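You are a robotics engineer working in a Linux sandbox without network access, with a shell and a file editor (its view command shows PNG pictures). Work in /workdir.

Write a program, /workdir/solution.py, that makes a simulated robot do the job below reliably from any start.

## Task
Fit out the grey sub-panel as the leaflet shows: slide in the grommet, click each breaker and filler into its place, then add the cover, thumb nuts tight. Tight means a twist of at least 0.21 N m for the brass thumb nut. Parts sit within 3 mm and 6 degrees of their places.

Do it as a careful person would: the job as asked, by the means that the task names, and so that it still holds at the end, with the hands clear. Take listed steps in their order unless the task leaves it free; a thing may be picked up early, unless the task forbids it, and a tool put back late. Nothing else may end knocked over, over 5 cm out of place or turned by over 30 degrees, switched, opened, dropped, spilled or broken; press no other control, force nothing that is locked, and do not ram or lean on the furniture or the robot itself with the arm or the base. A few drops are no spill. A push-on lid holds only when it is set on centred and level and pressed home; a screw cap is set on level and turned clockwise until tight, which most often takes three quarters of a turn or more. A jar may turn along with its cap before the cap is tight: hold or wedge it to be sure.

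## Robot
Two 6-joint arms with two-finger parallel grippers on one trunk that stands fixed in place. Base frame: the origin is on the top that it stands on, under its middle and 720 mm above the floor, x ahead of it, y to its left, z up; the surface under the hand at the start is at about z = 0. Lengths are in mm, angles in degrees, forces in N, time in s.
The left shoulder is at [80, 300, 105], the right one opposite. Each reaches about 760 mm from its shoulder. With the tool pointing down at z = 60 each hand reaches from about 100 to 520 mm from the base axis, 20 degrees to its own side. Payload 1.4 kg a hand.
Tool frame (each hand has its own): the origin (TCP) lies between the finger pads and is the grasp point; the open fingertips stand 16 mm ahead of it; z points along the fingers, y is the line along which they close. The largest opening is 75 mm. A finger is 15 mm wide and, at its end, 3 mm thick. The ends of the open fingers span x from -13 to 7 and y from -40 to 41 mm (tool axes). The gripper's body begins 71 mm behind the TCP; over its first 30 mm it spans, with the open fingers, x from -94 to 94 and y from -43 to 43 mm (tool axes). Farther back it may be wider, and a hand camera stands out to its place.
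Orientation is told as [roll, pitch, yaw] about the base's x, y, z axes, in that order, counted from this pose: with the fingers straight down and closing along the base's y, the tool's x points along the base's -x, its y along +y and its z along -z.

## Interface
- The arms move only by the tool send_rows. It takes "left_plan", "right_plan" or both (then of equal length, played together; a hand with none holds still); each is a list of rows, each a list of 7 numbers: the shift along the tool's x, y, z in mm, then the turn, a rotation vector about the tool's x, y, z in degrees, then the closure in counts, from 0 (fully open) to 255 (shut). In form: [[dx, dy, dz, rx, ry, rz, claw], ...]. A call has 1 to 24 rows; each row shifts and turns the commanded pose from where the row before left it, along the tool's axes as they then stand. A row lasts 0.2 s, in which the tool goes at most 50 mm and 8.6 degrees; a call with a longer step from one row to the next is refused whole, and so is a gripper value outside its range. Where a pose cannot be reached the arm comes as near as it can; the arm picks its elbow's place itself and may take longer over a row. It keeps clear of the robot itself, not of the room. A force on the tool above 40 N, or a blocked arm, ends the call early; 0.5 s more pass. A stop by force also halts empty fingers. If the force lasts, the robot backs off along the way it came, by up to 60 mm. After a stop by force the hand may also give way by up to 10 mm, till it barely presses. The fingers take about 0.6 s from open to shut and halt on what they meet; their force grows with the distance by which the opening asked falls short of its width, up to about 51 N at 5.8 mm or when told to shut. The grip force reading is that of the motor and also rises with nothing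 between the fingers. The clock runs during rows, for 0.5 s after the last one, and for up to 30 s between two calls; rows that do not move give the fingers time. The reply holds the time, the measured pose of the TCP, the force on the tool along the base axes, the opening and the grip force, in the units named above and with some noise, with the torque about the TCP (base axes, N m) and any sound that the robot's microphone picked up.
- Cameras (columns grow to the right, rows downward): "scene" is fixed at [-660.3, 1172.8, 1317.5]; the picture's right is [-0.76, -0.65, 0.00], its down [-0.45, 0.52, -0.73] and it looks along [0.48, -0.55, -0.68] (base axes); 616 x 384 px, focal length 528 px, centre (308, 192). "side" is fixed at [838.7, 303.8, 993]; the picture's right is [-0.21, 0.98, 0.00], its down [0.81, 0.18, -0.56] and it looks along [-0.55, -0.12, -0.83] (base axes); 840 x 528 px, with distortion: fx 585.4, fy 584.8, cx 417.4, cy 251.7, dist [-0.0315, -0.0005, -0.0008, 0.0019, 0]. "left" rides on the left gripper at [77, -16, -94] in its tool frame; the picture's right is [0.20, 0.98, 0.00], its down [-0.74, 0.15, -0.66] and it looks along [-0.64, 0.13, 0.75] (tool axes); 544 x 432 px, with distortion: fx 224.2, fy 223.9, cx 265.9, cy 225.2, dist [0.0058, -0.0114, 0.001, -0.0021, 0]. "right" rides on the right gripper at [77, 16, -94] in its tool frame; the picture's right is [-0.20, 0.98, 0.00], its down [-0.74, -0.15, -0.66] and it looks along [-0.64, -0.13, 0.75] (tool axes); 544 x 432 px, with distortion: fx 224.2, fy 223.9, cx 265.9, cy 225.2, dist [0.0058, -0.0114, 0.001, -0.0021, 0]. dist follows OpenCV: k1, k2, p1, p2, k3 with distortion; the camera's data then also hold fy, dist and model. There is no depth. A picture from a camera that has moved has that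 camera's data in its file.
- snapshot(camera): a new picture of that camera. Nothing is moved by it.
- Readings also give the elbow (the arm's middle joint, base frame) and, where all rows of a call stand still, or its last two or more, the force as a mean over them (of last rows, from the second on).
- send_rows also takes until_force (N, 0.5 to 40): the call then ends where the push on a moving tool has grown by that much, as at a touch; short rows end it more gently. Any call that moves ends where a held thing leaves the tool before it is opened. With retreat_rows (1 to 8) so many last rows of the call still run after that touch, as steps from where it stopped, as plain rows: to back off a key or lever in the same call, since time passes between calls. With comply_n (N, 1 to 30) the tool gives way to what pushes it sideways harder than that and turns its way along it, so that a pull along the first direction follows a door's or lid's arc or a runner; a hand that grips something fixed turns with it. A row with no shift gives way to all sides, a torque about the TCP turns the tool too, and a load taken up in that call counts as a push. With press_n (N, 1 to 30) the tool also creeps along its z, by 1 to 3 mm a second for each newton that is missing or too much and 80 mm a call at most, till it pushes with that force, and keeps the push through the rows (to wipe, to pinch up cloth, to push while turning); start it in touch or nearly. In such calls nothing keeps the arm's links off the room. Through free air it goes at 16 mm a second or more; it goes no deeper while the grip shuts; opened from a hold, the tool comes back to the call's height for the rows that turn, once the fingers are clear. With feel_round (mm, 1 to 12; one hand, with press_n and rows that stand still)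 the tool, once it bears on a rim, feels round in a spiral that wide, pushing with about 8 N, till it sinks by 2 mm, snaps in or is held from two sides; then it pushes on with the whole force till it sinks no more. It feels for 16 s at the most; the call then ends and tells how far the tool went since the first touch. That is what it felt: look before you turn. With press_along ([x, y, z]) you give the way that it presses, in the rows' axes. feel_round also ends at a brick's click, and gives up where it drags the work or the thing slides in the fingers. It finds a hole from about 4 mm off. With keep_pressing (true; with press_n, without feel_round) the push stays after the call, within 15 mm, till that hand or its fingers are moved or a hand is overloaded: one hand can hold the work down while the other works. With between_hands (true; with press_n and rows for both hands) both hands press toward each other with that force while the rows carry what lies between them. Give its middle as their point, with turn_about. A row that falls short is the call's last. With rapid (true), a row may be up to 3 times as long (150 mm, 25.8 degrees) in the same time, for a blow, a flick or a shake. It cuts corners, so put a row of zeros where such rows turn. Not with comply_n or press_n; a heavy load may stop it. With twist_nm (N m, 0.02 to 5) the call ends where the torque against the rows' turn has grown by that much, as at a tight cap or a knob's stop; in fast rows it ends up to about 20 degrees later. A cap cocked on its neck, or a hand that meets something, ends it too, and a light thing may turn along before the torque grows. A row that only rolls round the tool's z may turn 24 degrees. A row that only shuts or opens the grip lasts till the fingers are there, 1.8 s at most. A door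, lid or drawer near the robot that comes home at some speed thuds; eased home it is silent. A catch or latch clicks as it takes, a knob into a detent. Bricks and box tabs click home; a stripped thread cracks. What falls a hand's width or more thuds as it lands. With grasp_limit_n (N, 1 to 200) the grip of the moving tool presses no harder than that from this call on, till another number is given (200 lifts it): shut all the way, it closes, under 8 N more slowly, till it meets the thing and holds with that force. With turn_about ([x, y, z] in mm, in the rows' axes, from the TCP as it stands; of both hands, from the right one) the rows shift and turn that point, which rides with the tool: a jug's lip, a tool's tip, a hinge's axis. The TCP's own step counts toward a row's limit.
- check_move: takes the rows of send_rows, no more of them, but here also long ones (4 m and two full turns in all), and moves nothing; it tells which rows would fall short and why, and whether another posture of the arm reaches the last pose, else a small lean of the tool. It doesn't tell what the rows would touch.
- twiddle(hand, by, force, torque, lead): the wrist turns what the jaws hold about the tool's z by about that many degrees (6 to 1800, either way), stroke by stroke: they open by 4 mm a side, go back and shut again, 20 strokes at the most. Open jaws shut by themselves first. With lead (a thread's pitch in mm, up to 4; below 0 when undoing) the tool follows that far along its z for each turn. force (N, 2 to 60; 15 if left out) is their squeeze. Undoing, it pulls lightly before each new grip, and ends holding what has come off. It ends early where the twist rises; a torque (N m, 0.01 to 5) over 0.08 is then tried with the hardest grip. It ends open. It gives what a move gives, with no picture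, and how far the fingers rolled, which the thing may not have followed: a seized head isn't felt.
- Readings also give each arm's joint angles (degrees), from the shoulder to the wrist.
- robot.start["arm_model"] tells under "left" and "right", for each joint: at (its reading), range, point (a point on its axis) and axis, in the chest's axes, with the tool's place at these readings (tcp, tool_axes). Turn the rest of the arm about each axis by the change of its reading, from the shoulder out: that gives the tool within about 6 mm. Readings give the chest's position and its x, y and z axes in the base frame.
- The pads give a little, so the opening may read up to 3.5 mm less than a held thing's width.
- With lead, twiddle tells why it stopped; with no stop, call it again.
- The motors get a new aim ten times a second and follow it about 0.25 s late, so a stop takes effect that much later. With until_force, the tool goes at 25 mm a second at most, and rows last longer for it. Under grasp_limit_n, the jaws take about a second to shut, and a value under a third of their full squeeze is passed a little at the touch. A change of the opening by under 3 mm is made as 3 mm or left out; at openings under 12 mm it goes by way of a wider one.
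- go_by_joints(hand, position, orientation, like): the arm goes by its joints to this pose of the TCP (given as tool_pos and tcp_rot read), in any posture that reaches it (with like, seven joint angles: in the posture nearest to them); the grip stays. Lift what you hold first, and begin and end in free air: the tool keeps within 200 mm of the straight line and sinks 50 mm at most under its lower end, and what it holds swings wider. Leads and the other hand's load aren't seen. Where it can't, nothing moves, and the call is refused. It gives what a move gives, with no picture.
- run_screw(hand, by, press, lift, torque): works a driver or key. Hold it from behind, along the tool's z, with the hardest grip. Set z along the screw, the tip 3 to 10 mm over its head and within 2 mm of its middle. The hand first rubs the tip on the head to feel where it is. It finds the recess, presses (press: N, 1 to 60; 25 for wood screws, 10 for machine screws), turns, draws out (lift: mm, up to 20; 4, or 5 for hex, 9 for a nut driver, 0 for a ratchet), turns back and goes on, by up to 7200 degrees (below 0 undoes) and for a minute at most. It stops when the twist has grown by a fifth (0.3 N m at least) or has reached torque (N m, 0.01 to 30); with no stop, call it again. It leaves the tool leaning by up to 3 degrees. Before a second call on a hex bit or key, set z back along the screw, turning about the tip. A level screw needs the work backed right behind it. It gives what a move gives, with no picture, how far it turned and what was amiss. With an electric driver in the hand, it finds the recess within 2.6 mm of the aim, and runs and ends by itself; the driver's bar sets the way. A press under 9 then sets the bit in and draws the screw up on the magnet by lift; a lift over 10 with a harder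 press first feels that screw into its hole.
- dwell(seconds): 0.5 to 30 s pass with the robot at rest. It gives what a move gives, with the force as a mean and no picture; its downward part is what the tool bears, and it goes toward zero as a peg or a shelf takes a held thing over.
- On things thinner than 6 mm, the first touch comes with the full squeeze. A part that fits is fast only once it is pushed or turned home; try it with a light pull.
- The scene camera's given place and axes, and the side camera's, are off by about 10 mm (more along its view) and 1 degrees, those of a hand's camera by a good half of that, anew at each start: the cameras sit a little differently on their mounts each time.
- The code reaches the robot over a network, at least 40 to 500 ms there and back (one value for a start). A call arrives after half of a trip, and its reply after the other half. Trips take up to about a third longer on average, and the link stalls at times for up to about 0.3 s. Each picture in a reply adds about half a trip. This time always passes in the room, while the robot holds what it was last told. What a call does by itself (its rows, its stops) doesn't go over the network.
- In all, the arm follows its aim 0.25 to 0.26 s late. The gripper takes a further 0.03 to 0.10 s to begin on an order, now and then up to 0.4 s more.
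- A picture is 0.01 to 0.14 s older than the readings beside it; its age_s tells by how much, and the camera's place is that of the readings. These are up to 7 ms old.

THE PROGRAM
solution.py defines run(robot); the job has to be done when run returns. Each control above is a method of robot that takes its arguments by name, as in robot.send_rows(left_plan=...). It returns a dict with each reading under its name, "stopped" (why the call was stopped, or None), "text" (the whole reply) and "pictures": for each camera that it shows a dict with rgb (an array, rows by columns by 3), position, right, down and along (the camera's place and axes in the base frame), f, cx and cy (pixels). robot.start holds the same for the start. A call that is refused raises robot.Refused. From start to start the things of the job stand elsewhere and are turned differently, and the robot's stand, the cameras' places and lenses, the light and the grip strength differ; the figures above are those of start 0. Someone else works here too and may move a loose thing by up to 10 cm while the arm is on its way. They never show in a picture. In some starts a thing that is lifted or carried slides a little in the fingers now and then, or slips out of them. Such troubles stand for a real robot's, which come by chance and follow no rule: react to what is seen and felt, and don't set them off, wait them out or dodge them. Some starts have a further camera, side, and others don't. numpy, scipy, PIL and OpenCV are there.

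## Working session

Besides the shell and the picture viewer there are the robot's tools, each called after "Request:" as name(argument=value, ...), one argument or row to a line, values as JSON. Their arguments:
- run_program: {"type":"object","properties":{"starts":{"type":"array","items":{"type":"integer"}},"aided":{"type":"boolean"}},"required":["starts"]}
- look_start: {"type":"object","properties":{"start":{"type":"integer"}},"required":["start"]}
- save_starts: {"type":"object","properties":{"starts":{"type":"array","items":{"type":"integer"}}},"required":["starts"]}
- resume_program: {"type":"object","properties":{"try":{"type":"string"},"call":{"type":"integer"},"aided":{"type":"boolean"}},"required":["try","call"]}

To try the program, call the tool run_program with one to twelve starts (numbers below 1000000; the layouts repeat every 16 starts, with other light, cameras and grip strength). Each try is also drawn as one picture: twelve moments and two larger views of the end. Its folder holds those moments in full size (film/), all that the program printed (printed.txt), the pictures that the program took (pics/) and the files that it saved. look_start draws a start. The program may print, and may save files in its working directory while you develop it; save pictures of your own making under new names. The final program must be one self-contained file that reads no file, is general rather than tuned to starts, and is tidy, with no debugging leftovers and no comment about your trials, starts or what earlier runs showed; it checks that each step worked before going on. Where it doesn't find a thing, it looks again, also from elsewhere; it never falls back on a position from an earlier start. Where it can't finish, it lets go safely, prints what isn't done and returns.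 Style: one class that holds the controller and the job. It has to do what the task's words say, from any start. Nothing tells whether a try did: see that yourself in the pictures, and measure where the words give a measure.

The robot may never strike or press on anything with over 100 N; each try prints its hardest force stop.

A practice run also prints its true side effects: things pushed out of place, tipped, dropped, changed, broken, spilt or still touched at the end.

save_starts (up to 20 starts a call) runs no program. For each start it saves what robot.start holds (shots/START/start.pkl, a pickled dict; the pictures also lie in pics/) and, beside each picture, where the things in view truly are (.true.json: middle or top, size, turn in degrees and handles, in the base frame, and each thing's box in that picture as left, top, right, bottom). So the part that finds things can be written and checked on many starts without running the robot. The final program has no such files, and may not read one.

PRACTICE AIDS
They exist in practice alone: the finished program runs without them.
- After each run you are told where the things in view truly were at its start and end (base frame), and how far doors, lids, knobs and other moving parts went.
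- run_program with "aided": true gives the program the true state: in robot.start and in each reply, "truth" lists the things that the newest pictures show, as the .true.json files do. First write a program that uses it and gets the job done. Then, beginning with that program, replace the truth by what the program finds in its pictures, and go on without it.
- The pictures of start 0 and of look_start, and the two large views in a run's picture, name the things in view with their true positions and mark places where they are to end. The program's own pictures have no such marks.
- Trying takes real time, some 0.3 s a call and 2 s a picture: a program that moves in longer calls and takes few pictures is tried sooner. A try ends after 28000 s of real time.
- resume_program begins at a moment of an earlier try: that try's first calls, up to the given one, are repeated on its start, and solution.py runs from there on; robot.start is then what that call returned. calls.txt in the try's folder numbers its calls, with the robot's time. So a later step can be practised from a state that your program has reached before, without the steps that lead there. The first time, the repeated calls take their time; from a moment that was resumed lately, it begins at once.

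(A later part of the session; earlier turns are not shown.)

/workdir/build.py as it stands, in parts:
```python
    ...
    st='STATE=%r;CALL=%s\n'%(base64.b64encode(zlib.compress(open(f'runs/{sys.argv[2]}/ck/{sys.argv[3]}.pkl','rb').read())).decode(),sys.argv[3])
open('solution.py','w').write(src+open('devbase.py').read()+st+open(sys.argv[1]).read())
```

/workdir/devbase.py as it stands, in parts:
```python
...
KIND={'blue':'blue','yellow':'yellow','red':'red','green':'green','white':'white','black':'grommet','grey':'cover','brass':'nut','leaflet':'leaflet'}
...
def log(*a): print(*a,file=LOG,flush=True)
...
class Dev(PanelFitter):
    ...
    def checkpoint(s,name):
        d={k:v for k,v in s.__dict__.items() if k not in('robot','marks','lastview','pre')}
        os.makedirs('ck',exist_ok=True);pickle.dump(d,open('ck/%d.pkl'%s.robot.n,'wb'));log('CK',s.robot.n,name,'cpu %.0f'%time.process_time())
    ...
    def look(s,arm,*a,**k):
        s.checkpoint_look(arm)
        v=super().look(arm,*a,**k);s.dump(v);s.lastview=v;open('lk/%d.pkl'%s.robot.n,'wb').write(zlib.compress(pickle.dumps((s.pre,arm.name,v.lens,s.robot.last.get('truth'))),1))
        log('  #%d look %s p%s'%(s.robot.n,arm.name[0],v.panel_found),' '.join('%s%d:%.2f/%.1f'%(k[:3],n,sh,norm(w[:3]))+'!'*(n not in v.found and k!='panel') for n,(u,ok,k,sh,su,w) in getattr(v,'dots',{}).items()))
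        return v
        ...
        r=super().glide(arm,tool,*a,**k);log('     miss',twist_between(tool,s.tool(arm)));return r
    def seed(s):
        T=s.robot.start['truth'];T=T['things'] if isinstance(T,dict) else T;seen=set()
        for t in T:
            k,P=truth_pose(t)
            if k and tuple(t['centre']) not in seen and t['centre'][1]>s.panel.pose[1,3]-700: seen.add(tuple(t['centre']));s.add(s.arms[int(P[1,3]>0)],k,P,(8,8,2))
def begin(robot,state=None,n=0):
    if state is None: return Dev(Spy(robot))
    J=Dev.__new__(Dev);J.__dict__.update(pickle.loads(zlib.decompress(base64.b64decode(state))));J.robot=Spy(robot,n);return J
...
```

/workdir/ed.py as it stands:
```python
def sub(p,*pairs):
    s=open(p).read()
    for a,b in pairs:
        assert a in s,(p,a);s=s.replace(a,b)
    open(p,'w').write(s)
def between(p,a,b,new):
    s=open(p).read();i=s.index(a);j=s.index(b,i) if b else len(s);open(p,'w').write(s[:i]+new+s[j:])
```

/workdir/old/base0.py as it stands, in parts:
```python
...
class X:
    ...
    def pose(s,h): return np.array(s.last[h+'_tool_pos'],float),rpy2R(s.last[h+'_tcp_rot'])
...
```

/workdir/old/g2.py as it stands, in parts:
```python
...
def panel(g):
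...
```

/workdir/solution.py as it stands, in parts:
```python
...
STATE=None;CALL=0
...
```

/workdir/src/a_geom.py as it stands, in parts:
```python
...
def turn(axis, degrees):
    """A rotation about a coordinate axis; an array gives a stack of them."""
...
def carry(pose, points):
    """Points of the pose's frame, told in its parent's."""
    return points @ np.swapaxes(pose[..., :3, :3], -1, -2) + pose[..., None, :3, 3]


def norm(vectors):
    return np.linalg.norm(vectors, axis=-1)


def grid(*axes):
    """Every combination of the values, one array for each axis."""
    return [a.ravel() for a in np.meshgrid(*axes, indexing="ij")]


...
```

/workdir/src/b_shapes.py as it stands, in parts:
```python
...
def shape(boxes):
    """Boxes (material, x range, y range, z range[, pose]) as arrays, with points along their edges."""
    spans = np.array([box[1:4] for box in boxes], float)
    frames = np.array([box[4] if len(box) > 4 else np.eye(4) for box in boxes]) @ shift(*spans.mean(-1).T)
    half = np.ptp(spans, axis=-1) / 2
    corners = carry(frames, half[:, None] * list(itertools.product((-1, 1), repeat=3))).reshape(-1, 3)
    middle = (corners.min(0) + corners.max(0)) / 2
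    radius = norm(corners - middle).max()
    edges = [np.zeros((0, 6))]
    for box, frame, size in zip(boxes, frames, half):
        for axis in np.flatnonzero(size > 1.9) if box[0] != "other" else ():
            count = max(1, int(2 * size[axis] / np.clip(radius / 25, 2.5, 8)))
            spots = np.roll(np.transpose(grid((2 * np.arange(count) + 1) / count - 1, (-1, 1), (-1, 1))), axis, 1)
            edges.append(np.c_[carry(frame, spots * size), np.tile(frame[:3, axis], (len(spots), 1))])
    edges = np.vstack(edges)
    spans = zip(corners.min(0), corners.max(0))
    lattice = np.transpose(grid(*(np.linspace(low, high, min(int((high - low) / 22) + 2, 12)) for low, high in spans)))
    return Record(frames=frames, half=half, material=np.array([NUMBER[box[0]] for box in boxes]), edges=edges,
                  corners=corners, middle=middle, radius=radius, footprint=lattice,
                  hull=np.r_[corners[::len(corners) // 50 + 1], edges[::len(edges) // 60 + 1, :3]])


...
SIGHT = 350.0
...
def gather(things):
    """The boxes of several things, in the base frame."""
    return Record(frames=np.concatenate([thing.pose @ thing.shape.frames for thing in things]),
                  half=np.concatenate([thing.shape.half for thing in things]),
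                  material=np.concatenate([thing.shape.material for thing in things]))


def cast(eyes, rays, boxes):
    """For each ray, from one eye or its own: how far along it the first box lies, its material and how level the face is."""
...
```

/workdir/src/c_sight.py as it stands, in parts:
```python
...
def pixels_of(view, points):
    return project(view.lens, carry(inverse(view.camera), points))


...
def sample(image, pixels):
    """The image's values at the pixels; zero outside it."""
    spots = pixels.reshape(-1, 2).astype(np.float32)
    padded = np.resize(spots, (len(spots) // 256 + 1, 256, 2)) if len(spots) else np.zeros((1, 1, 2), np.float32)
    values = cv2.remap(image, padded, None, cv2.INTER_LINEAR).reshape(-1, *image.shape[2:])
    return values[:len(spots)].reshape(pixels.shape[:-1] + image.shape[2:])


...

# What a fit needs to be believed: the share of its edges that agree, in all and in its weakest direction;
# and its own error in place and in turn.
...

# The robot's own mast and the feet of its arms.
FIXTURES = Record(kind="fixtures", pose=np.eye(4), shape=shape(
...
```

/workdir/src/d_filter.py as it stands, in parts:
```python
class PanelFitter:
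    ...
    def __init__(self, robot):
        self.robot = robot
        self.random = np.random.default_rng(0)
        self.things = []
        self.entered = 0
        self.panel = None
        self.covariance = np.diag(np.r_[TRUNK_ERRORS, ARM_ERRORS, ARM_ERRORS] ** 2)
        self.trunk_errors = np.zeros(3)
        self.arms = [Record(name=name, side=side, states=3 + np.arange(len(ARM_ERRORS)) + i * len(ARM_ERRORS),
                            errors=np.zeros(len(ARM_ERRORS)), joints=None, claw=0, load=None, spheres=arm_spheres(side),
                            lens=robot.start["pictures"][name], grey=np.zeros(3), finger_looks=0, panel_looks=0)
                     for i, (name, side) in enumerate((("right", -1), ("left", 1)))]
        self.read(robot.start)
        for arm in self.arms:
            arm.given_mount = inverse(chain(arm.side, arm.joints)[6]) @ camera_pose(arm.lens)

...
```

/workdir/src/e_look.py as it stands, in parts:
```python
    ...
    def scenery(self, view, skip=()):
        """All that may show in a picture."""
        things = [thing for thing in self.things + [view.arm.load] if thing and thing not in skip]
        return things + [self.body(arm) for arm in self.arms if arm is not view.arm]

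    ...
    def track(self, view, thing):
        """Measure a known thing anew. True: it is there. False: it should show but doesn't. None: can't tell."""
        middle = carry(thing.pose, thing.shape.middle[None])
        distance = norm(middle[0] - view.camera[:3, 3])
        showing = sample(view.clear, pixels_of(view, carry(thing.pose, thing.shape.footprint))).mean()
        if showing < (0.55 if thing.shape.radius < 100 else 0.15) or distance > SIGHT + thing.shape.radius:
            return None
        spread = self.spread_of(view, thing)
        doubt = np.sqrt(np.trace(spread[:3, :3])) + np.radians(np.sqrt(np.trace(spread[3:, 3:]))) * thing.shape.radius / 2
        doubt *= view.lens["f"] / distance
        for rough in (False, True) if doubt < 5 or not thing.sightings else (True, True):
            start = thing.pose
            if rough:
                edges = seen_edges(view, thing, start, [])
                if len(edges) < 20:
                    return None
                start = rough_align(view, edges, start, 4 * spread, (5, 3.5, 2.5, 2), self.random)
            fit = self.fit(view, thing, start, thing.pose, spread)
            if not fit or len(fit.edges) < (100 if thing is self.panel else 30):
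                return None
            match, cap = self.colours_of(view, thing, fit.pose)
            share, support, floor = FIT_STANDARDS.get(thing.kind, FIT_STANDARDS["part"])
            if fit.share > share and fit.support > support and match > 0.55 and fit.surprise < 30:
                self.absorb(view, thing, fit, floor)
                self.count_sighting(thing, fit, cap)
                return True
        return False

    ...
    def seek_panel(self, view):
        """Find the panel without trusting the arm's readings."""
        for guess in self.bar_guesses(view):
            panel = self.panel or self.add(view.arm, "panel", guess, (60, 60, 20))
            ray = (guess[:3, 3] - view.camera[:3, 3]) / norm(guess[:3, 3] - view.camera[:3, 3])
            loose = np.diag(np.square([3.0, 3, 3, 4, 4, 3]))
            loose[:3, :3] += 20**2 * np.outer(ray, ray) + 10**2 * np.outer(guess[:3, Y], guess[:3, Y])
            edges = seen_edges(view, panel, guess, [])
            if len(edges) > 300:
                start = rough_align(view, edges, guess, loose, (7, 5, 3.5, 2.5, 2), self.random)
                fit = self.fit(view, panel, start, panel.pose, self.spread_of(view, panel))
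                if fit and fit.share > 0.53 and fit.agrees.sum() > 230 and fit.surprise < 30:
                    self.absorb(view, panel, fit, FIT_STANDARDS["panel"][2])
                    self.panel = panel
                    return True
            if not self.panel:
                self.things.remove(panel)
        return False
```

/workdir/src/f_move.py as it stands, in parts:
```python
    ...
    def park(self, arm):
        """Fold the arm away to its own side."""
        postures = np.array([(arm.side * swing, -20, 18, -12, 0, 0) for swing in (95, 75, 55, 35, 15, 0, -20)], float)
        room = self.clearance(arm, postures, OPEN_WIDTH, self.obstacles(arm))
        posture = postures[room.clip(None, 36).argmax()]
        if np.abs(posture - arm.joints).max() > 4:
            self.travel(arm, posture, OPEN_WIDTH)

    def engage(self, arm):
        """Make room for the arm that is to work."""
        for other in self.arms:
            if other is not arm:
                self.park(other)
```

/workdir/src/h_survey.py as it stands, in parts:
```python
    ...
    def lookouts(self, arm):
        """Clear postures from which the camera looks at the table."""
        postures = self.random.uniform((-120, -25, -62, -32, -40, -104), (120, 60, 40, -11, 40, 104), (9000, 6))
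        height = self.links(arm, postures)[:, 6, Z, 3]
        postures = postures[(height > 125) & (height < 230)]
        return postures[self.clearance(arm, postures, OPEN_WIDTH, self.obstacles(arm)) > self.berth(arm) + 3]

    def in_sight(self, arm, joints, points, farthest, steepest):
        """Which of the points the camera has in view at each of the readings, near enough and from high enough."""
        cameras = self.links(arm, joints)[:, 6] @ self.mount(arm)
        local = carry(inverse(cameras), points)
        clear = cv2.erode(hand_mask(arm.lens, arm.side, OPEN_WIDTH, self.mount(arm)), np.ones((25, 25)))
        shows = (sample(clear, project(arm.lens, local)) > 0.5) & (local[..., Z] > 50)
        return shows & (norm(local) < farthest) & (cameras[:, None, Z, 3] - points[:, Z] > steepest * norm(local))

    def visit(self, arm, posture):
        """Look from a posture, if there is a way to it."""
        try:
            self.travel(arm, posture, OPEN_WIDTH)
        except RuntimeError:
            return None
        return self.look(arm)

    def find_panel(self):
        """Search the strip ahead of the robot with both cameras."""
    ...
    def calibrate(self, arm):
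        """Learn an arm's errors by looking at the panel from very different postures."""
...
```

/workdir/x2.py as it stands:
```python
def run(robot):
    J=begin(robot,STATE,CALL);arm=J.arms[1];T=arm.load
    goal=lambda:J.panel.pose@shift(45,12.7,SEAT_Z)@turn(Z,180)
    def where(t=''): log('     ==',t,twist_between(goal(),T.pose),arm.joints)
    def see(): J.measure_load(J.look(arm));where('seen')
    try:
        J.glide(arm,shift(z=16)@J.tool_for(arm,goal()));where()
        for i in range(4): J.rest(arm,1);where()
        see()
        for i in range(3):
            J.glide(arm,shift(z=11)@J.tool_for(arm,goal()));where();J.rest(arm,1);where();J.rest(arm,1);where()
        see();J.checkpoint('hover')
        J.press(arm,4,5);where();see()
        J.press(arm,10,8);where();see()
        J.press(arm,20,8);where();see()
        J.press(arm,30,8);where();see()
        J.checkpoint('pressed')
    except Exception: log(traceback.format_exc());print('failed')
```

```bash
cd /workdir; export OMP_NUM_THREADS=1 OPENBLAS_NUM_THREADS=1; python3 - <<'E'
from ed import *
p='src/e_look.py'
sub(p,('''        showing = sample(view.clear, pixels_of(view, carry(thing.pose, thing.shape.footprint))).mean()
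        if showing < (0.55 if thing.shape.radius < 100 else 0.15) or distance > SIGHT + thing.shape.radius:
''','''        showing = sample(view.clear, pixels_of(view, carry(thing.pose, thing.shape.footprint))).mean()
        share, support, first, later, floor = FIT_STANDARDS.get(thing.kind, FIT_STANDARDS["part"])
        if showing < (later if thing.sightings else first) or distance > SIGHT + thing.shape.radius:
'''),('''            share, support, floor = FIT_STANDARDS.get(thing.kind, FIT_STANDARDS["part"])
''',''),('FIT_STANDARDS["panel"][2]','FIT_STANDARDS["panel"][-1]'))
between('src/c_sight.py','# What a fit needs',"# The robot's own mast",'''# What a fit needs to be believed: the share of its edges that agree, in all and in its weakest direction, and the
# share of the thing that is in the picture, the first time and later. Last, the fit's own error in place and turn.
FIT_STANDARDS = {"panel": (0.5, 0.2, 0.2, 0.2, (0.15, 0.04)), "cover": (0.65, 0.45, 0.45, 0.2, (0.6, 0.4)),
                 "leaflet": (0.75, 0.5, 0.15, 0.15, (6, 2)), "part": (0.45, 0.21, 0.75, 0.55, (0.8, 1.0))}

''')
open('src/h_survey.py','a').write('''
    def seek(self, near=None, looks=30):
        """Look round, first near a point, until nothing is missing."""
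        x, y = grid(np.arange(-20, 601, 40.0), np.arange(-600, 661, 40.0) + self.panel.pose[Y, 3])
        cells = np.c_[x, y, 0 * x + 15]
        wanted = np.ones(len(cells)) if near is None else 0.01 + np.exp(-(norm(cells[:, :2] - near[:2]) / 130) ** 2)
        for _ in range(looks):
            missing = self.missing()
            if not missing:
                return
            unsure = [thing for thing in self.things if thing.kind in missing and (thing.misses or thing.sightings < 2)]
            spots = np.concatenate([cells] + [carry(thing.pose, thing.shape.landmarks) for thing in unsure])
            weights = np.r_[wanted, np.full(len(spots) - len(cells), wanted.sum() / 100)]
            choices = []
            for arm in self.arms:
                postures = self.lookouts(arm)
                seen = self.in_sight(arm, postures, spots, SIGHT, 0.55)
                moves = np.abs(postures - arm.joints).max(1)
                merits = seen @ weights * (moves > 15) / (200 + moves + 100 * (arm is not self.working))
                choices.append((merits.max(), arm, postures[merits.argmax()], seen[merits.argmax(), :len(cells)]))
            _, arm, posture, seen = max(choices, key=lambda choice: choice[0])
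            self.engage(arm)
            view = self.visit(arm, posture)
            wanted[seen] *= 0.7
            if view:
                eye = view.camera[:3, 3]
                wanted[seen] *= np.where(cast(eye, cells[seen] - eye, gather(self.scenery(view)))[0] > 1, 0.3, 1)
''')
sub('src/f_move.py',('''        for other in self.arms:
            if other is not arm:
                self.park(other)''','''        self.working = arm
        for other in self.arms:
            if other is not arm:
                self.park(other)'''))
sub('src/d_filter.py',('        self.panel = None\n','        self.panel = None\n        self.working = None\n'))
sub('src/b_shapes.py',("corners=corners, middle=middle, radius=radius, footprint=lattice,","corners=corners, middle=middle, radius=radius, footprint=lattice,\n                  landmarks=corners[:8][np.argsort(corners[:8, Z])[:4]],"))
p='devbase.py'
sub(p,("'!'*(n not in v.found and k!='panel')","'!'*(n not in [t.number for t in v.found] and k!='panel')"),
("'%s%d:%.2f/%.1f'%(k[:3],n,sh,norm(w[:3]))","'%s%d:%.2f/%.1f'%(k[:3],n,sh,norm(w[:3]))"),
("    def seed(s):","""    def census(s):
        T=s.robot.start['truth'];T=T['things'] if isinstance(T,dict) else T;out=[]
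        for t in s.things:
            c=carry(t.pose,t.shape.middle[None])[0];d=min([norm(np.array(u['centre'])-c) for u in T if KIND.get(u['name'].split()[0])==t.kind]+[999])
            out.append('%s%d/%d:%.0f'%(t.kind[:3],t.sightings,t.misses,d))
        return ' '.join(sorted(out))
    def seed(s):"""))
open('x2.py','w').write('''def run(robot):
    J=begin(robot,STATE,CALL)
    try:
        J.find_panel()
        for arm in J.arms: J.calibrate(arm)
        n=J.robot.n;J.seek();J.checkpoint('surveyed')
        print(n,J.robot.n,J.missing(),len(J.things),[a.panel_looks for a in J.arms],'cpu %.0f'%time.process_time());log(J.census())
    except Exception: log(traceback.format_exc());print('failed')
''')
E
python3 build.py x2.py; python3 t20.py 0 12
```

```text
0 26 cpu 21 missing ['red', 'white', 'nut'] 
    blu4/0:8 blu5/0:6 blu9/0:4 cov10/0:10 gre8/0:7 gro4/0:12 lea4/0:11 nut1/0:11 nut2/0:11 red1/0:7 whi1/0:2 whi2/0:5 yel2/0:3 yel3/0:0 yel5/0:5 
    1:whi-6 1:whi-7 2:lea-7 3:yel-2 3:yel-1 3:yel-2 4:yel-2 4:yel-7 4:yel-1 5:yel-1 5:yel-1 5:yel-2 6:whi-2 6:blu-11 18:lea-5 18:lea-7 18:lea-11
12 29 cpu 43 missing ['blue', 'yellow'] 
    blu1/0:13 blu2/0:13 blu5/0:13 cov12/0:6 gre4/0:17 gro3/0:7 lea14/0:14 nut4/0:8 nut5/0:11 red3/0:14 whi3/0:14 whi6/0:10 yel1/0:12 yel8/0:5 yel9/0:6 
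    0:cov-1 0:cov-6 0:cov-4 0:cov-7 0:cov-6 0:cov-3 0:nut-10 0:nut-8 0:cov-11 1:gre+25 2:nut+595 6:nut+550
```

Request:
run_program(
  starts=[1,2,3,4,5,6,7,8,9,11,13,14],
  aided=true,
)

```text
start 1: the program ran to its end; ended at 139 s after 63 calls; force stops 0; side effects: none; picture: runs/011_start1/film.png
truly, at the start (base frame, mm): black cable grommet middle [187.0, -5.0, 17.0], turned 16.0 degrees; grey panel cover middle [364.0, 133.0, 13.0], turned 0.0 degrees; green double breaker middle [109.0, -474.0, 25.0], turned -87.0 degrees; yellow single breaker middle [180.0, -615.0, 12.0], turned -44.0 degrees; blue single breaker middle [530.0, -519.0, 12.0], turned -75.0 degrees; yellow single breaker middle [463.0, -88.0, 12.0], turned -42.0 degrees; white blank filler middle [389.0, -442.0, 12.0], turned 29.0 degrees; blue single breaker middle [288.0, -458.0, 12.0], turned 59.0 degrees; white blank filler middle [457.0, -632.0, 12.0], turned -178.0 degrees; yellow single breaker middle [186.0, -356.0, 12.0], turned 137.0 degrees; blue single breaker middle [386.0, -352.0, 12.0], turned -81.0 degrees; red double breaker middle [480.0, -357.0, 25.0], turned 85.0 degrees; brass thumb nut middle [369.0, -17.0, 9.0], turned 24.0 degrees; brass thumb nut middle [189.0, 302.0, 9.0], turned -76.0 degrees
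truly, at the end (base frame, mm): black cable grommet middle [187.0, -5.0, 17.0], turned 16.0 degrees; grey panel cover middle [364.0, 133.0, 13.0], turned 0.0 degrees; green double breaker middle [109.0, -474.0, 25.0], turned -87.0 degrees; yellow single breaker middle [180.0, -615.0, 12.0], turned -44.0 degrees; blue single breaker middle [530.0, -519.0, 12.0], turned -75.0 degrees; yellow single breaker middle [463.0, -88.0, 12.0], turned -42.0 degrees; white blank filler middle [389.0, -442.0, 12.0], turned 29.0 degrees; blue single breaker middle [288.0, -458.0, 12.0], turned 59.0 degrees; white blank filler middle [457.0, -632.0, 12.0], turned -178.0 degrees; yellow single breaker middle [186.0, -356.0, 12.0], turned 137.0 degrees; blue single breaker middle [386.0, -352.0, 12.0], turned -81.0 degrees; red double breaker middle [480.0, -357.0, 25.0], turned 85.0 degrees; brass thumb nut middle [369.0, -17.0, 9.0], turned 24.0 degrees; brass thumb nut middle [189.0, 302.0, 9.0], turned -76.0 degrees
37 63 [] 16 [10, 8] cpu 20

start 2: the program ran to its end; ended at 150 s after 58 calls; force stops 0; side effects: none; picture: runs/011_start2/film.png
truly, at the start (base frame, mm): black cable grommet middle [421.0, 754.0, 17.0], turned -121.0 degrees; grey panel cover middle [134.0, 620.0, 13.0], turned 146.0 degrees; green double breaker middle [229.0, 152.0, 25.0], turned 119.0 degrees; yellow single breaker middle [431.0, 102.0, 12.0], turned -65.0 degrees; blue single breaker middle [374.0, 201.0, 31.0], turned 91.0 degrees; yellow single breaker middle [76.0, -84.0, 12.0], turned -23.0 degrees; white blank filler middle [216.0, 56.0, 12.0], turned -43.0 degrees; blue single breaker middle [341.0, 83.0, 12.0], turned 80.0 degrees; white blank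 filler middle [212.0, -45.0, 12.0], turned -93.0 degrees; yellow single breaker middle [297.0, -57.0, 12.0], turned -154.0 degrees; blue single breaker middle [419.0, -21.0, 12.0], turned 111.0 degrees; red double breaker middle [-3.0, 150.0, 25.0], turned 131.0 degrees; brass thumb nut middle [333.0, 799.0, 9.0], turned -54.0 degrees; brass thumb nut middle [259.0, 855.0, 9.0], turned 177.0 degrees; leaflet middle [604.0, 241.0, 133.0], turned -89.0 degrees; handle dome middle [330.0, -605.0, 16.0], turned -90.0 degrees
truly, at the end (base frame, mm): black cable grommet middle [421.0, 754.0, 17.0], turned -121.0 degrees; grey panel cover middle [134.0, 620.0, 13.0], turned 146.0 degrees; green double breaker middle [229.0, 152.0, 25.0], turned 119.0 degrees; yellow single breaker middle [431.0, 102.0, 12.0], turned -65.0 degrees; blue single breaker middle [374.0, 201.0, 31.0], turned 91.0 degrees; yellow single breaker middle [76.0, -84.0, 12.0], turned -23.0 degrees; white blank filler middle [216.0, 56.0, 12.0], turned -43.0 degrees; blue single breaker middle [341.0, 83.0, 12.0], turned 80.0 degrees; white blank filler middle [212.0, -45.0, 12.0], turned -93.0 degrees; yellow single breaker middle [297.0, -57.0, 12.0], turned -154.0 degrees; blue single breaker middle [419.0, -21.0, 12.0], turned 111.0 degrees; red double breaker middle [-3.0, 150.0, 25.0], turned 131.0 degrees; brass thumb nut middle [333.0, 799.0, 9.0], turned -54.0 degrees; brass thumb nut middle [259.0, 855.0, 9.0], turned 177.0 degrees; handle dome middle [245.0, -605.0, 16.0], turned -90.0 degrees; handle dome middle [330.0, -605.0, 16.0], turned -90.0 degrees
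36 58 [] 16 [7, 11] cpu 40

start 3: the program ran to its end; ended at 206 s after 73 calls; force stops 0; side effects: none; picture: runs/011_start3/film.png
truly, at the start (base frame, mm): black cable grommet middle [71.0, 500.0, 17.0], turned -76.0 degrees; grey panel cover middle [351.0, 455.0, 13.0], turned -11.0 degrees; green double breaker middle [247.0, -83.0, 25.0], turned 15.0 degrees; yellow single breaker middle [289.0, -191.0, 12.0], turned 12.0 degrees; blue single breaker middle [187.0, -307.0, 12.0], turned -158.0 degrees; yellow single breaker middle [451.0, -290.0, 12.0], turned 143.0 degrees; white blank filler middle [465.0, 98.0, 12.0], turned -106.0 degrees; blue single breaker middle [298.0, -313.0, 12.0], turned -170.0 degrees; white blank filler middle [385.0, -149.0, 12.0], turned 147.0 degrees; yellow single breaker middle [436.0, 12.0, 12.0], turned -88.0 degrees; blue single breaker middle [135.0, -168.0, 12.0], turned 21.0 degrees; red double breaker middle [124.0, -59.0, 25.0], turned 56.0 degrees; brass thumb nut middle [331.0, 655.0, 9.0], turned 93.0 degrees; brass thumb nut middle [153.0, 611.0, 9.0], turned -64.0 degrees; leaflet middle [619.0, 126.0, 133.0], turned -91.0 degrees
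truly, at the end (base frame, mm): black cable grommet middle [71.0, 500.0, 17.0], turned -76.0 degrees; grey panel cover middle [351.0, 455.0, 13.0], turned -11.0 degrees; green double breaker middle [247.0, -83.0, 25.0], turned 15.0 degrees; yellow single breaker middle [289.0, -191.0, 12.0], turned 12.0 degrees; blue single breaker middle [187.0, -307.0, 12.0], turned -158.0 degrees; yellow single breaker middle [451.0, -290.0, 12.0], turned 143.0 degrees; white blank filler middle [465.0, 98.0, 12.0], turned -106.0 degrees; blue single breaker middle [298.0, -313.0, 12.0], turned -170.0 degrees; white blank filler middle [385.0, -149.0, 12.0], turned 147.0 degrees; yellow single breaker middle [436.0, 12.0, 12.0], turned -88.0 degrees; blue single breaker middle [135.0, -168.0, 12.0], turned 21.0 degrees; red double breaker middle [124.0, -59.0, 25.0], turned 56.0 degrees; brass thumb nut middle [331.0, 655.0, 9.0], turned 93.0 degrees; brass thumb nut middle [153.0, 611.0, 9.0], turned -64.0 degrees; handle dome middle [245.0, -805.0, 16.0], turned -90.0 degrees
36 73 [] 16 [9, 11] cpu 38

start 4: the program ran to its end; ended at 315 s after 114 calls; force stops 0; side effects: none; picture: runs/011_start4/film.png
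truly, at the start (base frame, mm): black cable grommet middle [354.0, 372.0, 17.0], turned 34.0 degrees; grey panel cover middle [293.0, 220.0, 13.0], turned -3.0 degrees; green double breaker middle [210.0, -388.0, 25.0], turned -124.0 degrees; yellow single breaker middle [414.0, -462.0, 12.0], turned -137.0 degrees; blue single breaker middle [307.0, -393.0, 12.0], turned 59.0 degrees; yellow single breaker middle [453.0, -179.0, 12.0], turned -66.0 degrees; white blank filler middle [436.0, -71.0, 12.0], turned -150.0 degrees; blue single breaker middle [159.0, -288.0, 12.0], turned -100.0 degrees; white blank filler middle [316.0, -519.0, 12.0], turned 14.0 degrees; yellow single breaker middle [115.0, -2.0, 12.0], turned 162.0 degrees; blue single breaker middle [328.0, -283.0, 12.0], turned -162.0 degrees; red double breaker middle [412.0, -297.0, 25.0], turned 5.0 degrees; brass thumb nut middle [459.0, 157.0, 9.0], turned -11.0 degrees; brass thumb nut middle [425.0, 397.0, 9.0], turned 140.0 degrees; leaflet middle [604.0, -85.0, 133.0], turned -90.0 degrees
truly, at the end (base frame, mm): black cable grommet middle [354.0, 372.0, 17.0], turned 34.0 degrees; grey panel cover middle [293.0, 220.0, 13.0], turned -3.0 degrees; green double breaker middle [210.0, -388.0, 25.0], turned -124.0 degrees; yellow single breaker middle [414.0, -462.0, 12.0], turned -137.0 degrees; blue single breaker middle [307.0, -393.0, 12.0], turned 59.0 degrees; yellow single breaker middle [453.0, -179.0, 12.0], turned -66.0 degrees; white blank filler middle [436.0, -71.0, 12.0], turned -150.0 degrees; blue single breaker middle [159.0, -288.0, 12.0], turned -100.0 degrees; white blank filler middle [316.0, -519.0, 12.0], turned 14.0 degrees; yellow single breaker middle [115.0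, -2.0, 12.0], turned 162.0 degrees; blue single breaker middle [328.0, -283.0, 12.0], turned -162.0 degrees; red double breaker middle [412.0, -297.0, 25.0], turned 5.0 degrees; brass thumb nut middle [459.0, 157.0, 9.0], turned -11.0 degrees; brass thumb nut middle [425.0, 397.0, 9.0], turned 140.0 degrees
37 114 ['nut'] 16 [15, 14] cpu 64

start 5: the program ran to its end; ended at 251 s after 113 calls; force stops 0; side effects: none; picture: runs/011_start5/film.png
truly, at the start (base frame, mm): black cable grommet middle [299.0, 269.0, 17.0], turned -88.0 degrees; grey panel cover middle [327.0, 62.0, 13.0], turned 2.0 degrees; green double breaker middle [337.0, -738.0, 25.0], turned 72.0 degrees; yellow single breaker middle [388.0, -548.0, 12.0], turned -89.0 degrees; blue single breaker middle [42.0, -512.0, 12.0], turned -136.0 degrees; yellow single breaker middle [218.0, -535.0, 12.0], turned -130.0 degrees; white blank filler middle [393.0, -432.0, 12.0], turned 103.0 degrees; blue single breaker middle [200.0, -768.0, 12.0], turned 130.0 degrees; white blank filler middle [194.0, -631.0, 12.0], turned -95.0 degrees; yellow single breaker middle [327.0, -645.0, 12.0], turned 150.0 degrees; blue single breaker middle [168.0, -404.0, 12.0], turned 5.0 degrees; red double breaker middle [517.0, -550.0, 25.0], turned -38.0 degrees; brass thumb nut middle [104.0, -76.0, 9.0], turned -25.0 degrees; brass thumb nut middle [463.0, 238.0, 9.0], turned -66.0 degrees; leaflet middle [620.0, -271.0, 133.0], turned -89.0 degrees
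truly, at the end (base frame, mm): black cable grommet middle [299.0, 269.0, 17.0], turned -88.0 degrees; grey panel cover middle [327.0, 62.0, 13.0], turned 2.0 degrees; green double breaker middle [337.0, -738.0, 25.0], turned 72.0 degrees; yellow single breaker middle [388.0, -548.0, 12.0], turned -89.0 degrees; blue single breaker middle [42.0, -512.0, 12.0], turned -136.0 degrees; yellow single breaker middle [218.0, -535.0, 12.0], turned -130.0 degrees; white blank filler middle [393.0, -432.0, 12.0], turned 103.0 degrees; blue single breaker middle [200.0, -768.0, 12.0], turned 130.0 degrees; white blank filler middle [194.0, -631.0, 12.0], turned -95.0 degrees; yellow single breaker middle [327.0, -645.0, 12.0], turned 150.0 degrees; blue single breaker middle [168.0, -404.0, 12.0], turned 5.0 degrees; red double breaker middle [517.0, -550.0, 25.0], turned -38.0 degrees; brass thumb nut middle [104.0, -76.0, 9.0], turned -25.0 degrees; brass thumb nut middle [463.0, 238.0, 9.0], turned -66.0 degrees
39 113 [] 16 [15, 9] cpu 46

start 6: the program ran to its end; ended at 190 s after 71 calls; force stops 0; side effects: none; picture: runs/011_start6/film.png
truly, at the start (base frame, mm): black cable grommet middle [246.0, 546.0, 17.0], turned -123.0 degrees; grey panel cover middle [394.0, 383.0, 13.0], turned 4.0 degrees; green double breaker middle [436.0, -53.0, 25.0], turned 104.0 degrees; yellow single breaker middle [346.0, -282.0, 12.0], turned 11.0 degrees; blue single breaker middle [81.0, -152.0, 12.0], turned 2.0 degrees; yellow single breaker middle [372.0, -172.0, 12.0], turned 56.0 degrees; white blank filler middle [244.0, -212.0, 12.0], turned -126.0 degrees; blue single breaker middle [430.0, -388.0, 12.0], turned 167.0 degrees; white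 blank filler middle [230.0, -406.0, 12.0], turned -79.0 degrees; yellow single breaker middle [460.0, 42.0, 12.0], turned -173.0 degrees; blue single breaker middle [110.0, -8.0, 12.0], turned 47.0 degrees; red double breaker middle [496.0, -227.0, 25.0], turned -50.0 degrees; brass thumb nut middle [440.0, 548.0, 9.0], turned 73.0 degrees; brass thumb nut middle [456.0, 201.0, 9.0], turned -32.0 degrees; leaflet middle [619.0, 40.0, 133.0], turned -90.0 degrees
truly, at the end (base frame, mm): black cable grommet middle [246.0, 546.0, 17.0], turned -123.0 degrees; grey panel cover middle [394.0, 383.0, 13.0], turned 4.0 degrees; green double breaker middle [436.0, -53.0, 25.0], turned 104.0 degrees; yellow single breaker middle [346.0, -282.0, 12.0], turned 11.0 degrees; blue single breaker middle [81.0, -152.0, 12.0], turned 2.0 degrees; yellow single breaker middle [372.0, -172.0, 12.0], turned 56.0 degrees; white blank filler middle [244.0, -212.0, 12.0], turned -126.0 degrees; blue single breaker middle [430.0, -388.0, 12.0], turned 167.0 degrees; white blank filler middle [230.0, -406.0, 12.0], turned -79.0 degrees; yellow single breaker middle [460.0, 42.0, 12.0], turned -173.0 degrees; blue single breaker middle [110.0, -8.0, 12.0], turned 47.0 degrees; red double breaker middle [496.0, -227.0, 25.0], turned -50.0 degrees; brass thumb nut middle [440.0, 548.0, 9.0], turned 73.0 degrees; brass thumb nut middle [456.0, 201.0, 9.0], turned -32.0 degrees; leaflet middle [619.0, 40.0, 133.0], turned -90.0 degrees
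38 71 [] 16 [9, 9] cpu 37

start 7: the program ran to its end; ended at 304 s after 126 calls; force stops 0; side effects: none; picture: runs/011_start7/film.png
truly, at the start (base frame, mm): black cable grommet middle [127.0, 450.0, 17.0], turned -139.0 degrees; grey panel cover middle [355.0, 440.0, 13.0], turned -5.0 degrees; green double breaker middle [432.0, -201.0, 25.0], turned 170.0 degrees; yellow single breaker middle [16.0, -118.0, 12.0], turned -34.0 degrees; blue single breaker middle [107.0, 118.0, 12.0], turned 25.0 degrees; yellow single breaker middle [108.0, -70.0, 12.0], turned 9.0 degrees; white blank filler middle [265.0, -84.0, 12.0], turned -1.0 degrees; blue single breaker middle [161.0, -313.0, 12.0], turned 2.0 degrees; white blank filler middle [398.0, -315.0, 12.0], turned 5.0 degrees; yellow single breaker middle [232.0, -188.0, 12.0], turned 28.0 degrees; blue single breaker middle [437.0, 104.0, 12.0], turned 98.0 degrees; red double breaker middle [437.0, -29.0, 25.0], turned -150.0 degrees; brass thumb nut middle [277.0, 636.0, 9.0], turned -167.0 degrees; brass thumb nut middle [341.0, 731.0, 9.0], turned -138.0 degrees; leaflet middle [609.0, 172.0, 133.0], turned -92.0 degrees
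truly, at the end (base frame, mm): black cable grommet middle [127.0, 450.0, 17.0], turned -139.0 degrees; grey panel cover middle [355.0, 440.0, 13.0], turned -5.0 degrees; green double breaker middle [432.0, -201.0, 25.0], turned 170.0 degrees; yellow single breaker middle [16.0, -118.0, 12.0], turned -34.0 degrees; blue single breaker middle [107.0, 118.0, 12.0], turned 25.0 degrees; yellow single breaker middle [108.0, -70.0, 12.0], turned 9.0 degrees; white blank filler middle [265.0, -84.0, 12.0], turned -1.0 degrees; blue single breaker middle [161.0, -313.0, 12.0], turned 2.0 degrees; white blank filler middle [398.0, -315.0, 12.0], turned 5.0 degrees; yellow single breaker middle [232.0, -188.0, 12.0], turned 28.0 degrees; blue single breaker middle [437.0, 104.0, 12.0], turned 98.0 degrees; red double breaker middle [437.0, -29.0, 25.0], turned -150.0 degrees; brass thumb nut middle [277.0, 636.0, 9.0], turned -167.0 degrees; brass thumb nut middle [341.0, 731.0, 9.0], turned -138.0 degrees; leaflet middle [609.0, 172.0, 133.0], turned -92.0 degrees
40 126 ['nut'] 16 [9, 18] cpu 48

start 8: the program ran to its end; ended at 149 s after 66 calls; force stops 0; side effects: none; picture: runs/011_start8/film.png
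truly, at the start (base frame, mm): black cable grommet middle [372.0, 644.0, 17.0], turned -40.0 degrees; grey panel cover middle [276.0, 457.0, 13.0], turned 8.0 degrees; green double breaker middle [434.0, -149.0, 25.0], turned -1.0 degrees; yellow single breaker middle [143.0, -212.0, 12.0], turned -162.0 degrees; blue single breaker middle [311.0, -106.0, 12.0], turned -47.0 degrees; yellow single breaker middle [466.0, 106.0, 12.0], turned -172.0 degrees; white blank filler middle [108.0, -77.0, 12.0], turned 122.0 degrees; blue single breaker middle [442.0, -360.0, 12.0], turned -58.0 degrees; white blank filler middle [261.0, -207.0, 12.0], turned -51.0 degrees; yellow single breaker middle [333.0, -346.0, 12.0], turned -133.0 degrees; blue single breaker middle [126.0, 38.0, 12.0], turned -85.0 degrees; red double breaker middle [424.0, -43.0, 25.0], turned -29.0 degrees; brass thumb nut middle [470.0, 292.0, 9.0], turned 173.0 degrees; brass thumb nut middle [118.0, 635.0, 9.0], turned -27.0 degrees; leaflet middle [619.0, 140.0, 133.0], turned -90.0 degrees
truly, at the end (base frame, mm): black cable grommet middle [372.0, 644.0, 17.0], turned -40.0 degrees; grey panel cover middle [276.0, 457.0, 13.0], turned 8.0 degrees; green double breaker middle [434.0, -149.0, 25.0], turned -1.0 degrees; yellow single breaker middle [143.0, -212.0, 12.0], turned -162.0 degrees; blue single breaker middle [311.0, -106.0, 12.0], turned -47.0 degrees; yellow single breaker middle [466.0, 106.0, 12.0], turned -172.0 degrees; white blank filler middle [108.0, -77.0, 12.0], turned 122.0 degrees; blue single breaker middle [442.0, -360.0, 12.0], turned -58.0 degrees; white blank filler middle [261.0, -207.0, 12.0], turned -51.0 degrees; yellow single breaker middle [333.0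, -346.0, 12.0], turned -133.0 degrees; blue single breaker middle [126.0, 38.0, 12.0], turned -85.0 degrees; red double breaker middle [424.0, -43.0, 25.0], turned -29.0 degrees; brass thumb nut middle [470.0, 292.0, 9.0], turned 173.0 degrees; brass thumb nut middle [118.0, 635.0, 9.0], turned -27.0 degrees; handle dome middle [245.0, -805.0, 16.0], turned -90.0 degrees
37 66 [] 16 [8, 9] cpu 28

start 9: the program ran to its end; ended at 203 s after 76 calls; force stops 0; side effects: none; picture: runs/011_start9/film.png
truly, at the start (base frame, mm): black cable grommet middle [62.0, 67.0, 17.0], turned 104.0 degrees; grey panel cover middle [293.0, 64.0, 13.0], turned -12.0 degrees; green double breaker middle [434.0, -438.0, 25.0], turned 66.0 degrees; yellow single breaker middle [388.0, -634.0, 12.0], turned -16.0 degrees; blue single breaker middle [365.0, -545.0, 12.0], turned 88.0 degrees; yellow single breaker middle [143.0, -279.0, 31.0], turned -175.0 degrees; white blank filler middle [535.0, -615.0, 12.0], turned -115.0 degrees; blue single breaker middle [100.0, -497.0, 12.0], turned -113.0 degrees; white blank filler middle [228.0, -558.0, 12.0], turned -101.0 degrees; yellow single breaker middle [67.0, -640.0, 12.0], turned -81.0 degrees; blue single breaker middle [341.0, -435.0, 12.0], turned -13.0 degrees; red double breaker middle [298.0, -652.0, 25.0], turned 62.0 degrees; brass thumb nut middle [239.0, 288.0, 9.0], turned 55.0 degrees; brass thumb nut middle [507.0, 9.0, 9.0], turned -165.0 degrees
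truly, at the end (base frame, mm): black cable grommet middle [62.0, 67.0, 17.0], turned 104.0 degrees; grey panel cover middle [293.0, 64.0, 13.0], turned -12.0 degrees; green double breaker middle [434.0, -438.0, 25.0], turned 66.0 degrees; yellow single breaker middle [388.0, -634.0, 12.0], turned -16.0 degrees; blue single breaker middle [365.0, -545.0, 12.0], turned 88.0 degrees; yellow single breaker middle [143.0, -279.0, 31.0], turned -175.0 degrees; white blank filler middle [535.0, -615.0, 12.0], turned -115.0 degrees; blue single breaker middle [100.0, -497.0, 12.0], turned -113.0 degrees; white blank filler middle [228.0, -558.0, 12.0], turned -101.0 degrees; yellow single breaker middle [67.0, -640.0, 12.0], turned -81.0 degrees; blue single breaker middle [341.0, -435.0, 12.0], turned -13.0 degrees; red double breaker middle [298.0, -652.0, 25.0], turned 62.0 degrees; brass thumb nut middle [239.0, 288.0, 9.0], turned 55.0 degrees; brass thumb nut middle [507.0, 9.0, 9.0], turned -165.0 degrees; leaflet middle [596.0, -338.0, 133.0], turned -90.0 degrees
38 76 [] 16 [14, 8] cpu 47

start 11: the program ran to its end; ended at 275 s after 119 calls; force stops 0; side effects: none; picture: runs/011_start11/film.png
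truly, at the start (base frame, mm): black cable grommet middle [420.0, 264.0, 17.0], turned 162.0 degrees; grey panel cover middle [285.0, 58.0, 13.0], turned -157.0 degrees; green double breaker middle [473.0, -394.0, 25.0], turned -52.0 degrees; yellow single breaker middle [323.0, -769.0, 12.0], turned -14.0 degrees; blue single breaker middle [528.0, -559.0, 12.0], turned -4.0 degrees; yellow single breaker middle [446.0, -494.0, 12.0], turned 177.0 degrees; white blank filler middle [358.0, -671.0, 12.0], turned -141.0 degrees; blue single breaker middle [153.0, -460.0, 12.0], turned -152.0 degrees; white blank filler middle [303.0, -546.0, 12.0], turned -126.0 degrees; yellow single breaker middle [94.0, -589.0, 12.0], turned -154.0 degrees; blue single breaker middle [264.0, -681.0, 12.0], turned 93.0 degrees; red double breaker middle [392.0, -588.0, 31.0], turned -88.0 degrees; brass thumb nut middle [294.0, 277.0, 9.0], turned 64.0 degrees; brass thumb nut middle [147.0, 299.0, 9.0], turned -153.0 degrees
truly, at the end (base frame, mm): black cable grommet middle [420.0, 264.0, 17.0], turned 162.0 degrees; grey panel cover middle [285.0, 58.0, 13.0], turned -157.0 degrees; green double breaker middle [473.0, -394.0, 25.0], turned -52.0 degrees; yellow single breaker middle [323.0, -769.0, 12.0], turned -14.0 degrees; blue single breaker middle [528.0, -559.0, 12.0], turned -4.0 degrees; yellow single breaker middle [446.0, -494.0, 12.0], turned 177.0 degrees; white blank filler middle [358.0, -671.0, 12.0], turned -141.0 degrees; blue single breaker middle [153.0, -460.0, 12.0], turned -152.0 degrees; white blank filler middle [303.0, -546.0, 12.0], turned -126.0 degrees; yellow single breaker middle [94.0, -589.0, 12.0], turned -154.0 degrees; blue single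 breaker middle [264.0, -681.0, 12.0], turned 93.0 degrees; red double breaker middle [392.0, -588.0, 31.0], turned -88.0 degrees; brass thumb nut middle [294.0, 277.0, 9.0], turned 64.0 degrees; brass thumb nut middle [147.0, 299.0, 9.0], turned -153.0 degrees
38 119 ['grommet', 'nut'] 17 [19, 7] cpu 56

start 13: the program ran to its end; ended at 167 s after 76 calls; force stops 0; side effects: none; picture: runs/011_start13/film.png
truly, at the start (base frame, mm): black cable grommet middle [319.0, 695.0, 17.0], turned 154.0 degrees; grey panel cover middle [310.0, 425.0, 13.0], turned 0.0 degrees; green double breaker middle [105.0, 99.0, 25.0], turned -110.0 degrees; yellow single breaker middle [340.0, -197.0, 12.0], turned 162.0 degrees; blue single breaker middle [466.0, 107.0, 12.0], turned -2.0 degrees; yellow single breaker middle [171.0, -93.0, 12.0], turned -127.0 degrees; white blank filler middle [374.0, -301.0, 12.0], turned -68.0 degrees; blue single breaker middle [238.0, -362.0, 12.0], turned -155.0 degrees; white blank filler middle [352.0, -67.0, 12.0], turned 2.0 degrees; yellow single breaker middle [66.0, -146.0, 12.0], turned 23.0 degrees; blue single breaker middle [461.0, -60.0, 12.0], turned -121.0 degrees; red double breaker middle [462.0, -198.0, 25.0], turned -45.0 degrees; brass thumb nut middle [385.0, 284.0, 9.0], turned -85.0 degrees; brass thumb nut middle [406.0, 591.0, 9.0], turned -64.0 degrees; leaflet middle [620.0, 136.0, 133.0], turned -90.0 degrees
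truly, at the end (base frame, mm): black cable grommet middle [319.0, 695.0, 17.0], turned 154.0 degrees; grey panel cover middle [310.0, 425.0, 13.0], turned 0.0 degrees; green double breaker middle [105.0, 99.0, 25.0], turned -110.0 degrees; yellow single breaker middle [340.0, -197.0, 12.0], turned 162.0 degrees; blue single breaker middle [466.0, 107.0, 12.0], turned -2.0 degrees; yellow single breaker middle [171.0, -93.0, 12.0], turned -127.0 degrees; white blank filler middle [374.0, -301.0, 12.0], turned -68.0 degrees; blue single breaker middle [238.0, -362.0, 12.0], turned -155.0 degrees; white blank filler middle [352.0, -67.0, 12.0], turned 2.0 degrees; yellow single breaker middle [66.0, -146.0, 12.0], turned 23.0 degrees; blue single breaker middle [461.0, -60.0, 12.0], turned -121.0 degrees; red double breaker middle [462.0, -198.0, 25.0], turned -45.0 degrees; brass thumb nut middle [385.0, 284.0, 9.0], turned -85.0 degrees; brass thumb nut middle [406.0, 591.0, 9.0], turned -64.0 degrees
36 76 [] 17 [7, 15] cpu 25

start 14: the program ran to its end; ended at 323 s after 125 calls; force stops 0; side effects: none; picture: runs/011_start14/film.png
truly, at the start (base frame, mm): black cable grommet middle [503.0, 632.0, 17.0], turned -11.0 degrees; grey panel cover middle [274.0, 449.0, 13.0], turned -170.0 degrees; green double breaker middle [471.0, -51.0, 25.0], turned -10.0 degrees; yellow single breaker middle [355.0, -71.0, 12.0], turned 89.0 degrees; blue single breaker middle [141.0, 53.0, 12.0], turned 31.0 degrees; yellow single breaker middle [470.0, -157.0, 12.0], turned -173.0 degrees; white blank filler middle [380.0, -183.0, 12.0], turned 92.0 degrees; blue single breaker middle [133.0, -89.0, 12.0], turned -145.0 degrees; white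 blank filler middle [211.0, -337.0, 12.0], turned 126.0 degrees; yellow single breaker middle [455.0, 78.0, 12.0], turned -67.0 degrees; blue single breaker middle [430.0, -305.0, 12.0], turned -165.0 degrees; red double breaker middle [283.0, -190.0, 25.0], turned 123.0 degrees; brass thumb nut middle [563.0, 502.0, 9.0], turned 156.0 degrees; brass thumb nut middle [340.0, 624.0, 9.0], turned -61.0 degrees; leaflet middle [621.0, 142.0, 133.0], turned -90.0 degrees
truly, at the end (base frame, mm): black cable grommet middle [503.0, 632.0, 17.0], turned -11.0 degrees; grey panel cover middle [274.0, 449.0, 13.0], turned -170.0 degrees; green double breaker middle [471.0, -51.0, 25.0], turned -10.0 degrees; yellow single breaker middle [355.0, -71.0, 12.0], turned 89.0 degrees; blue single breaker middle [141.0, 53.0, 12.0], turned 31.0 degrees; yellow single breaker middle [470.0, -157.0, 12.0], turned -173.0 degrees; white blank filler middle [380.0, -183.0, 12.0], turned 92.0 degrees; blue single breaker middle [133.0, -89.0, 12.0], turned -145.0 degrees; white blank filler middle [211.0, -337.0, 12.0], turned 126.0 degrees; yellow single breaker middle [455.0, 78.0, 12.0], turned -67.0 degrees; blue single breaker middle [430.0, -305.0, 12.0], turned -165.0 degrees; red double breaker middle [283.0, -190.0, 25.0], turned 123.0 degrees; brass thumb nut middle [563.0, 502.0, 9.0], turned 156.0 degrees; brass thumb nut middle [340.0, 624.0, 9.0], turned -61.0 degrees; leaflet middle [621.0, 142.0, 133.0], turned -90.0 degrees
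37 125 ['white'] 16 [10, 18] cpu 69
```

```bash
cd /workdir; for s in 1 2 3 4 5 6 7 8 9 11 13 14; do echo -n "$s: "; tail -1 runs/011_start$s/log.txt | cut -c1-250; grep -c stopped runs/011_start$s/log.txt | tr '\n' ' '; done; grep look runs/011_start14/log.txt | tail -32 | cut -c1-150 | awk 'NR%3==0'
```

```text
1: blu3/0:10 blu3/0:6 blu4/0:6 cov11/0:6 gre2/0:6 gro4/0:3 lea5/0:999 nut2/0:9 nut7/0:4 pan14/0:999 red3/0:7 whi2/0:11 whi3/0:7 yel2/0:4 yel3/0:9 yel8/0:6
0 2: blu2/0:14 blu7/0:10 blu8/0:9 cov3/0:6 gre8/0:7 gro2/0:13 lea4/0:20 nut2/0:11 nut2/0:12 pan14/0:999 red2/0:5 whi4/0:11 whi7/0:8 yel2/0:11 yel4/0:11 yel4/0:12
0 3: blu2/0:8 blu3/0:7 blu4/0:3 cov13/0:12 gre4/0:4 gro4/0:12 lea5/0:26 nut2/0:16 nut3/0:15 pan16/0:999 red6/0:2 whi4/0:8 whi5/0:10 yel2/0:11 yel4/0:6 yel6/0:8
0 4: blu5/0:8 blu7/0:10 blu7/0:4 cov13/0:21 gre4/0:6 gro2/0:25 gro3/0:27 lea8/0:20 nut4/0:26 pan25/0:999 red6/0:12 whi12/0:15 whi3/0:10 yel6/0:12 yel7/0:12 yel8/0:14
0 5: blu2/0:1 blu4/0:2 blu6/0:2 cov15/0:4 gre3/0:2 gro5/0:6 lea6/0:20 nut3/0:7 nut5/0:3 pan20/0:999 red4/0:3 whi4/0:2 whi9/0:3 yel5/0:2 yel5/0:3 yel6/0:3
0 6: blu4/0:11 blu4/0:3 blu7/0:1 cov4/0:12 gre6/0:8 gro2/0:14 lea5/0:26 nut2/0:10 nut2/0:16 pan14/0:999 red2/0:11 whi2/0:8 whi6/0:5 yel4/0:9 yel6/0:8 yel6/0:8
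0 7: blu10/0:10 blu2/0:13 blu9/0:1 cov10/0:13 gre5/0:14 gro5/0:11 lea2/0:21 lea3/1:24 nut3/0:22 pan23/0:999 red9/0:12 whi5/0:17 whi9/0:7 yel3/0:7 yel5/0:10 yel8/0:5
0 8: blu2/0:13 blu6/0:13 blu7/0:13 cov7/0:16 gre3/0:14 gro2/0:16 lea6/0:9 nut2/0:18 nut4/0:15 pan13/0:999 red5/0:14 whi4/0:12 whi4/0:13 yel3/0:12 yel5/0:11 yel6/0:15
0 9: blu2/0:21 blu4/0:23 blu5/0:22 cov9/0:10 gre2/0:22 gro3/0:8 lea2/0:999 nut2/0:19 nut3/0:6 pan18/0:999 red4/0:26 whi2/0:22 whi3/0:26 yel2/0:25 yel4/0:26 yel7/0:17
0 11: blu4/0:7 blu6/0:7 blu6/0:7 cov13/0:7 gre7/0:7 gro1/0:5 lea6/0:999 nut1/0:5 nut3/0:6 nut4/1:6 pan22/0:999 red6/0:6 whi5/0:7 whi6/0:7 yel4/0:8 yel5/0:8 yel7/0:7
0 13: blu3/0:6 blu6/0:10 blu8/0:8 cov11/0:12 gre4/0:9 gro2/0:15 lea2/0:27 lea4/0:29 nut2/0:13 nut4/0:11 pan18/0:999 red2/0:7 whi3/0:6 whi8/0:9 yel3/0:7 yel5/0:7 yel5/0:8
0 14: blu3/0:9 blu4/0:10 blu4/0:15 cov9/0:10 gre10/0:10 gro4/0:8 lea1/0:27 lea10/0:33 nut4/0:10 nut4/0:8 pan24/0:999 red7/0:12 whi9/0:13 yel10/0:10 yel3/0:10 yel6/0:11
0   #39 look l pTrue pan1:0.72/2.5 yel12:0.88/0.5 gre54:0.83/1.4 blu49:0.75/0.7 whi53:0.95/0.9 whi62:0.38/5.4!
  #47 look l pNone cov71:0.98/2.5 nut78:0.73/0.4 nut76:0.74/1.3 gro77:0.80/0.6
  #57 look r pNone red11:0.39/3.5! whi53:0.86/5.1 red87:0.67/2.7 blu88:0.86/0.8 yel89:0.96/3.0
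  #66 look l pNone cov71:0.96/2.2
  #75 look l pNone gre54:0.81/1.9 yel25:0.56/0.7 yel89:0.83/0.8 whi53:0.68/0.2 lea24:1.00/2.5 yel106:0.32/10.2! yel107:0.06/3.5! yel108:0.31/7.3! yel1
  #84 look l pTrue pan1:0.78/0.9 blu49:0.89/0.2 red87:0.83/1.6 cov71:0.61/0.5! blu114:0.78/1.0 cov115:0.23/13.3! cov116:0.22/11.6!
  #93 look l pTrue pan1:0.53/0.7 yel25:0.50/0.3 lea24:0.71/2.9! cov71:0.75/0.4 lea123:1.00/4.9
  #102 look r pNone red87:0.82/2.3 blu114:0.70/2.5 whi53:0.99/1.3 gre54:0.88/0.7 yel89:0.96/0.4 yel124:0.98/2.0
  #111 look r pTrue pan1:0.80/3.5 blu114:0.61/1.4! red87:0.84/0.4 whi53:0.82/0.2 blu129:0.80/1.1
  #120 look l pNone nut76:0.83/1.2 gro77:0.57/0.4 cov71:0.85/1.2
```

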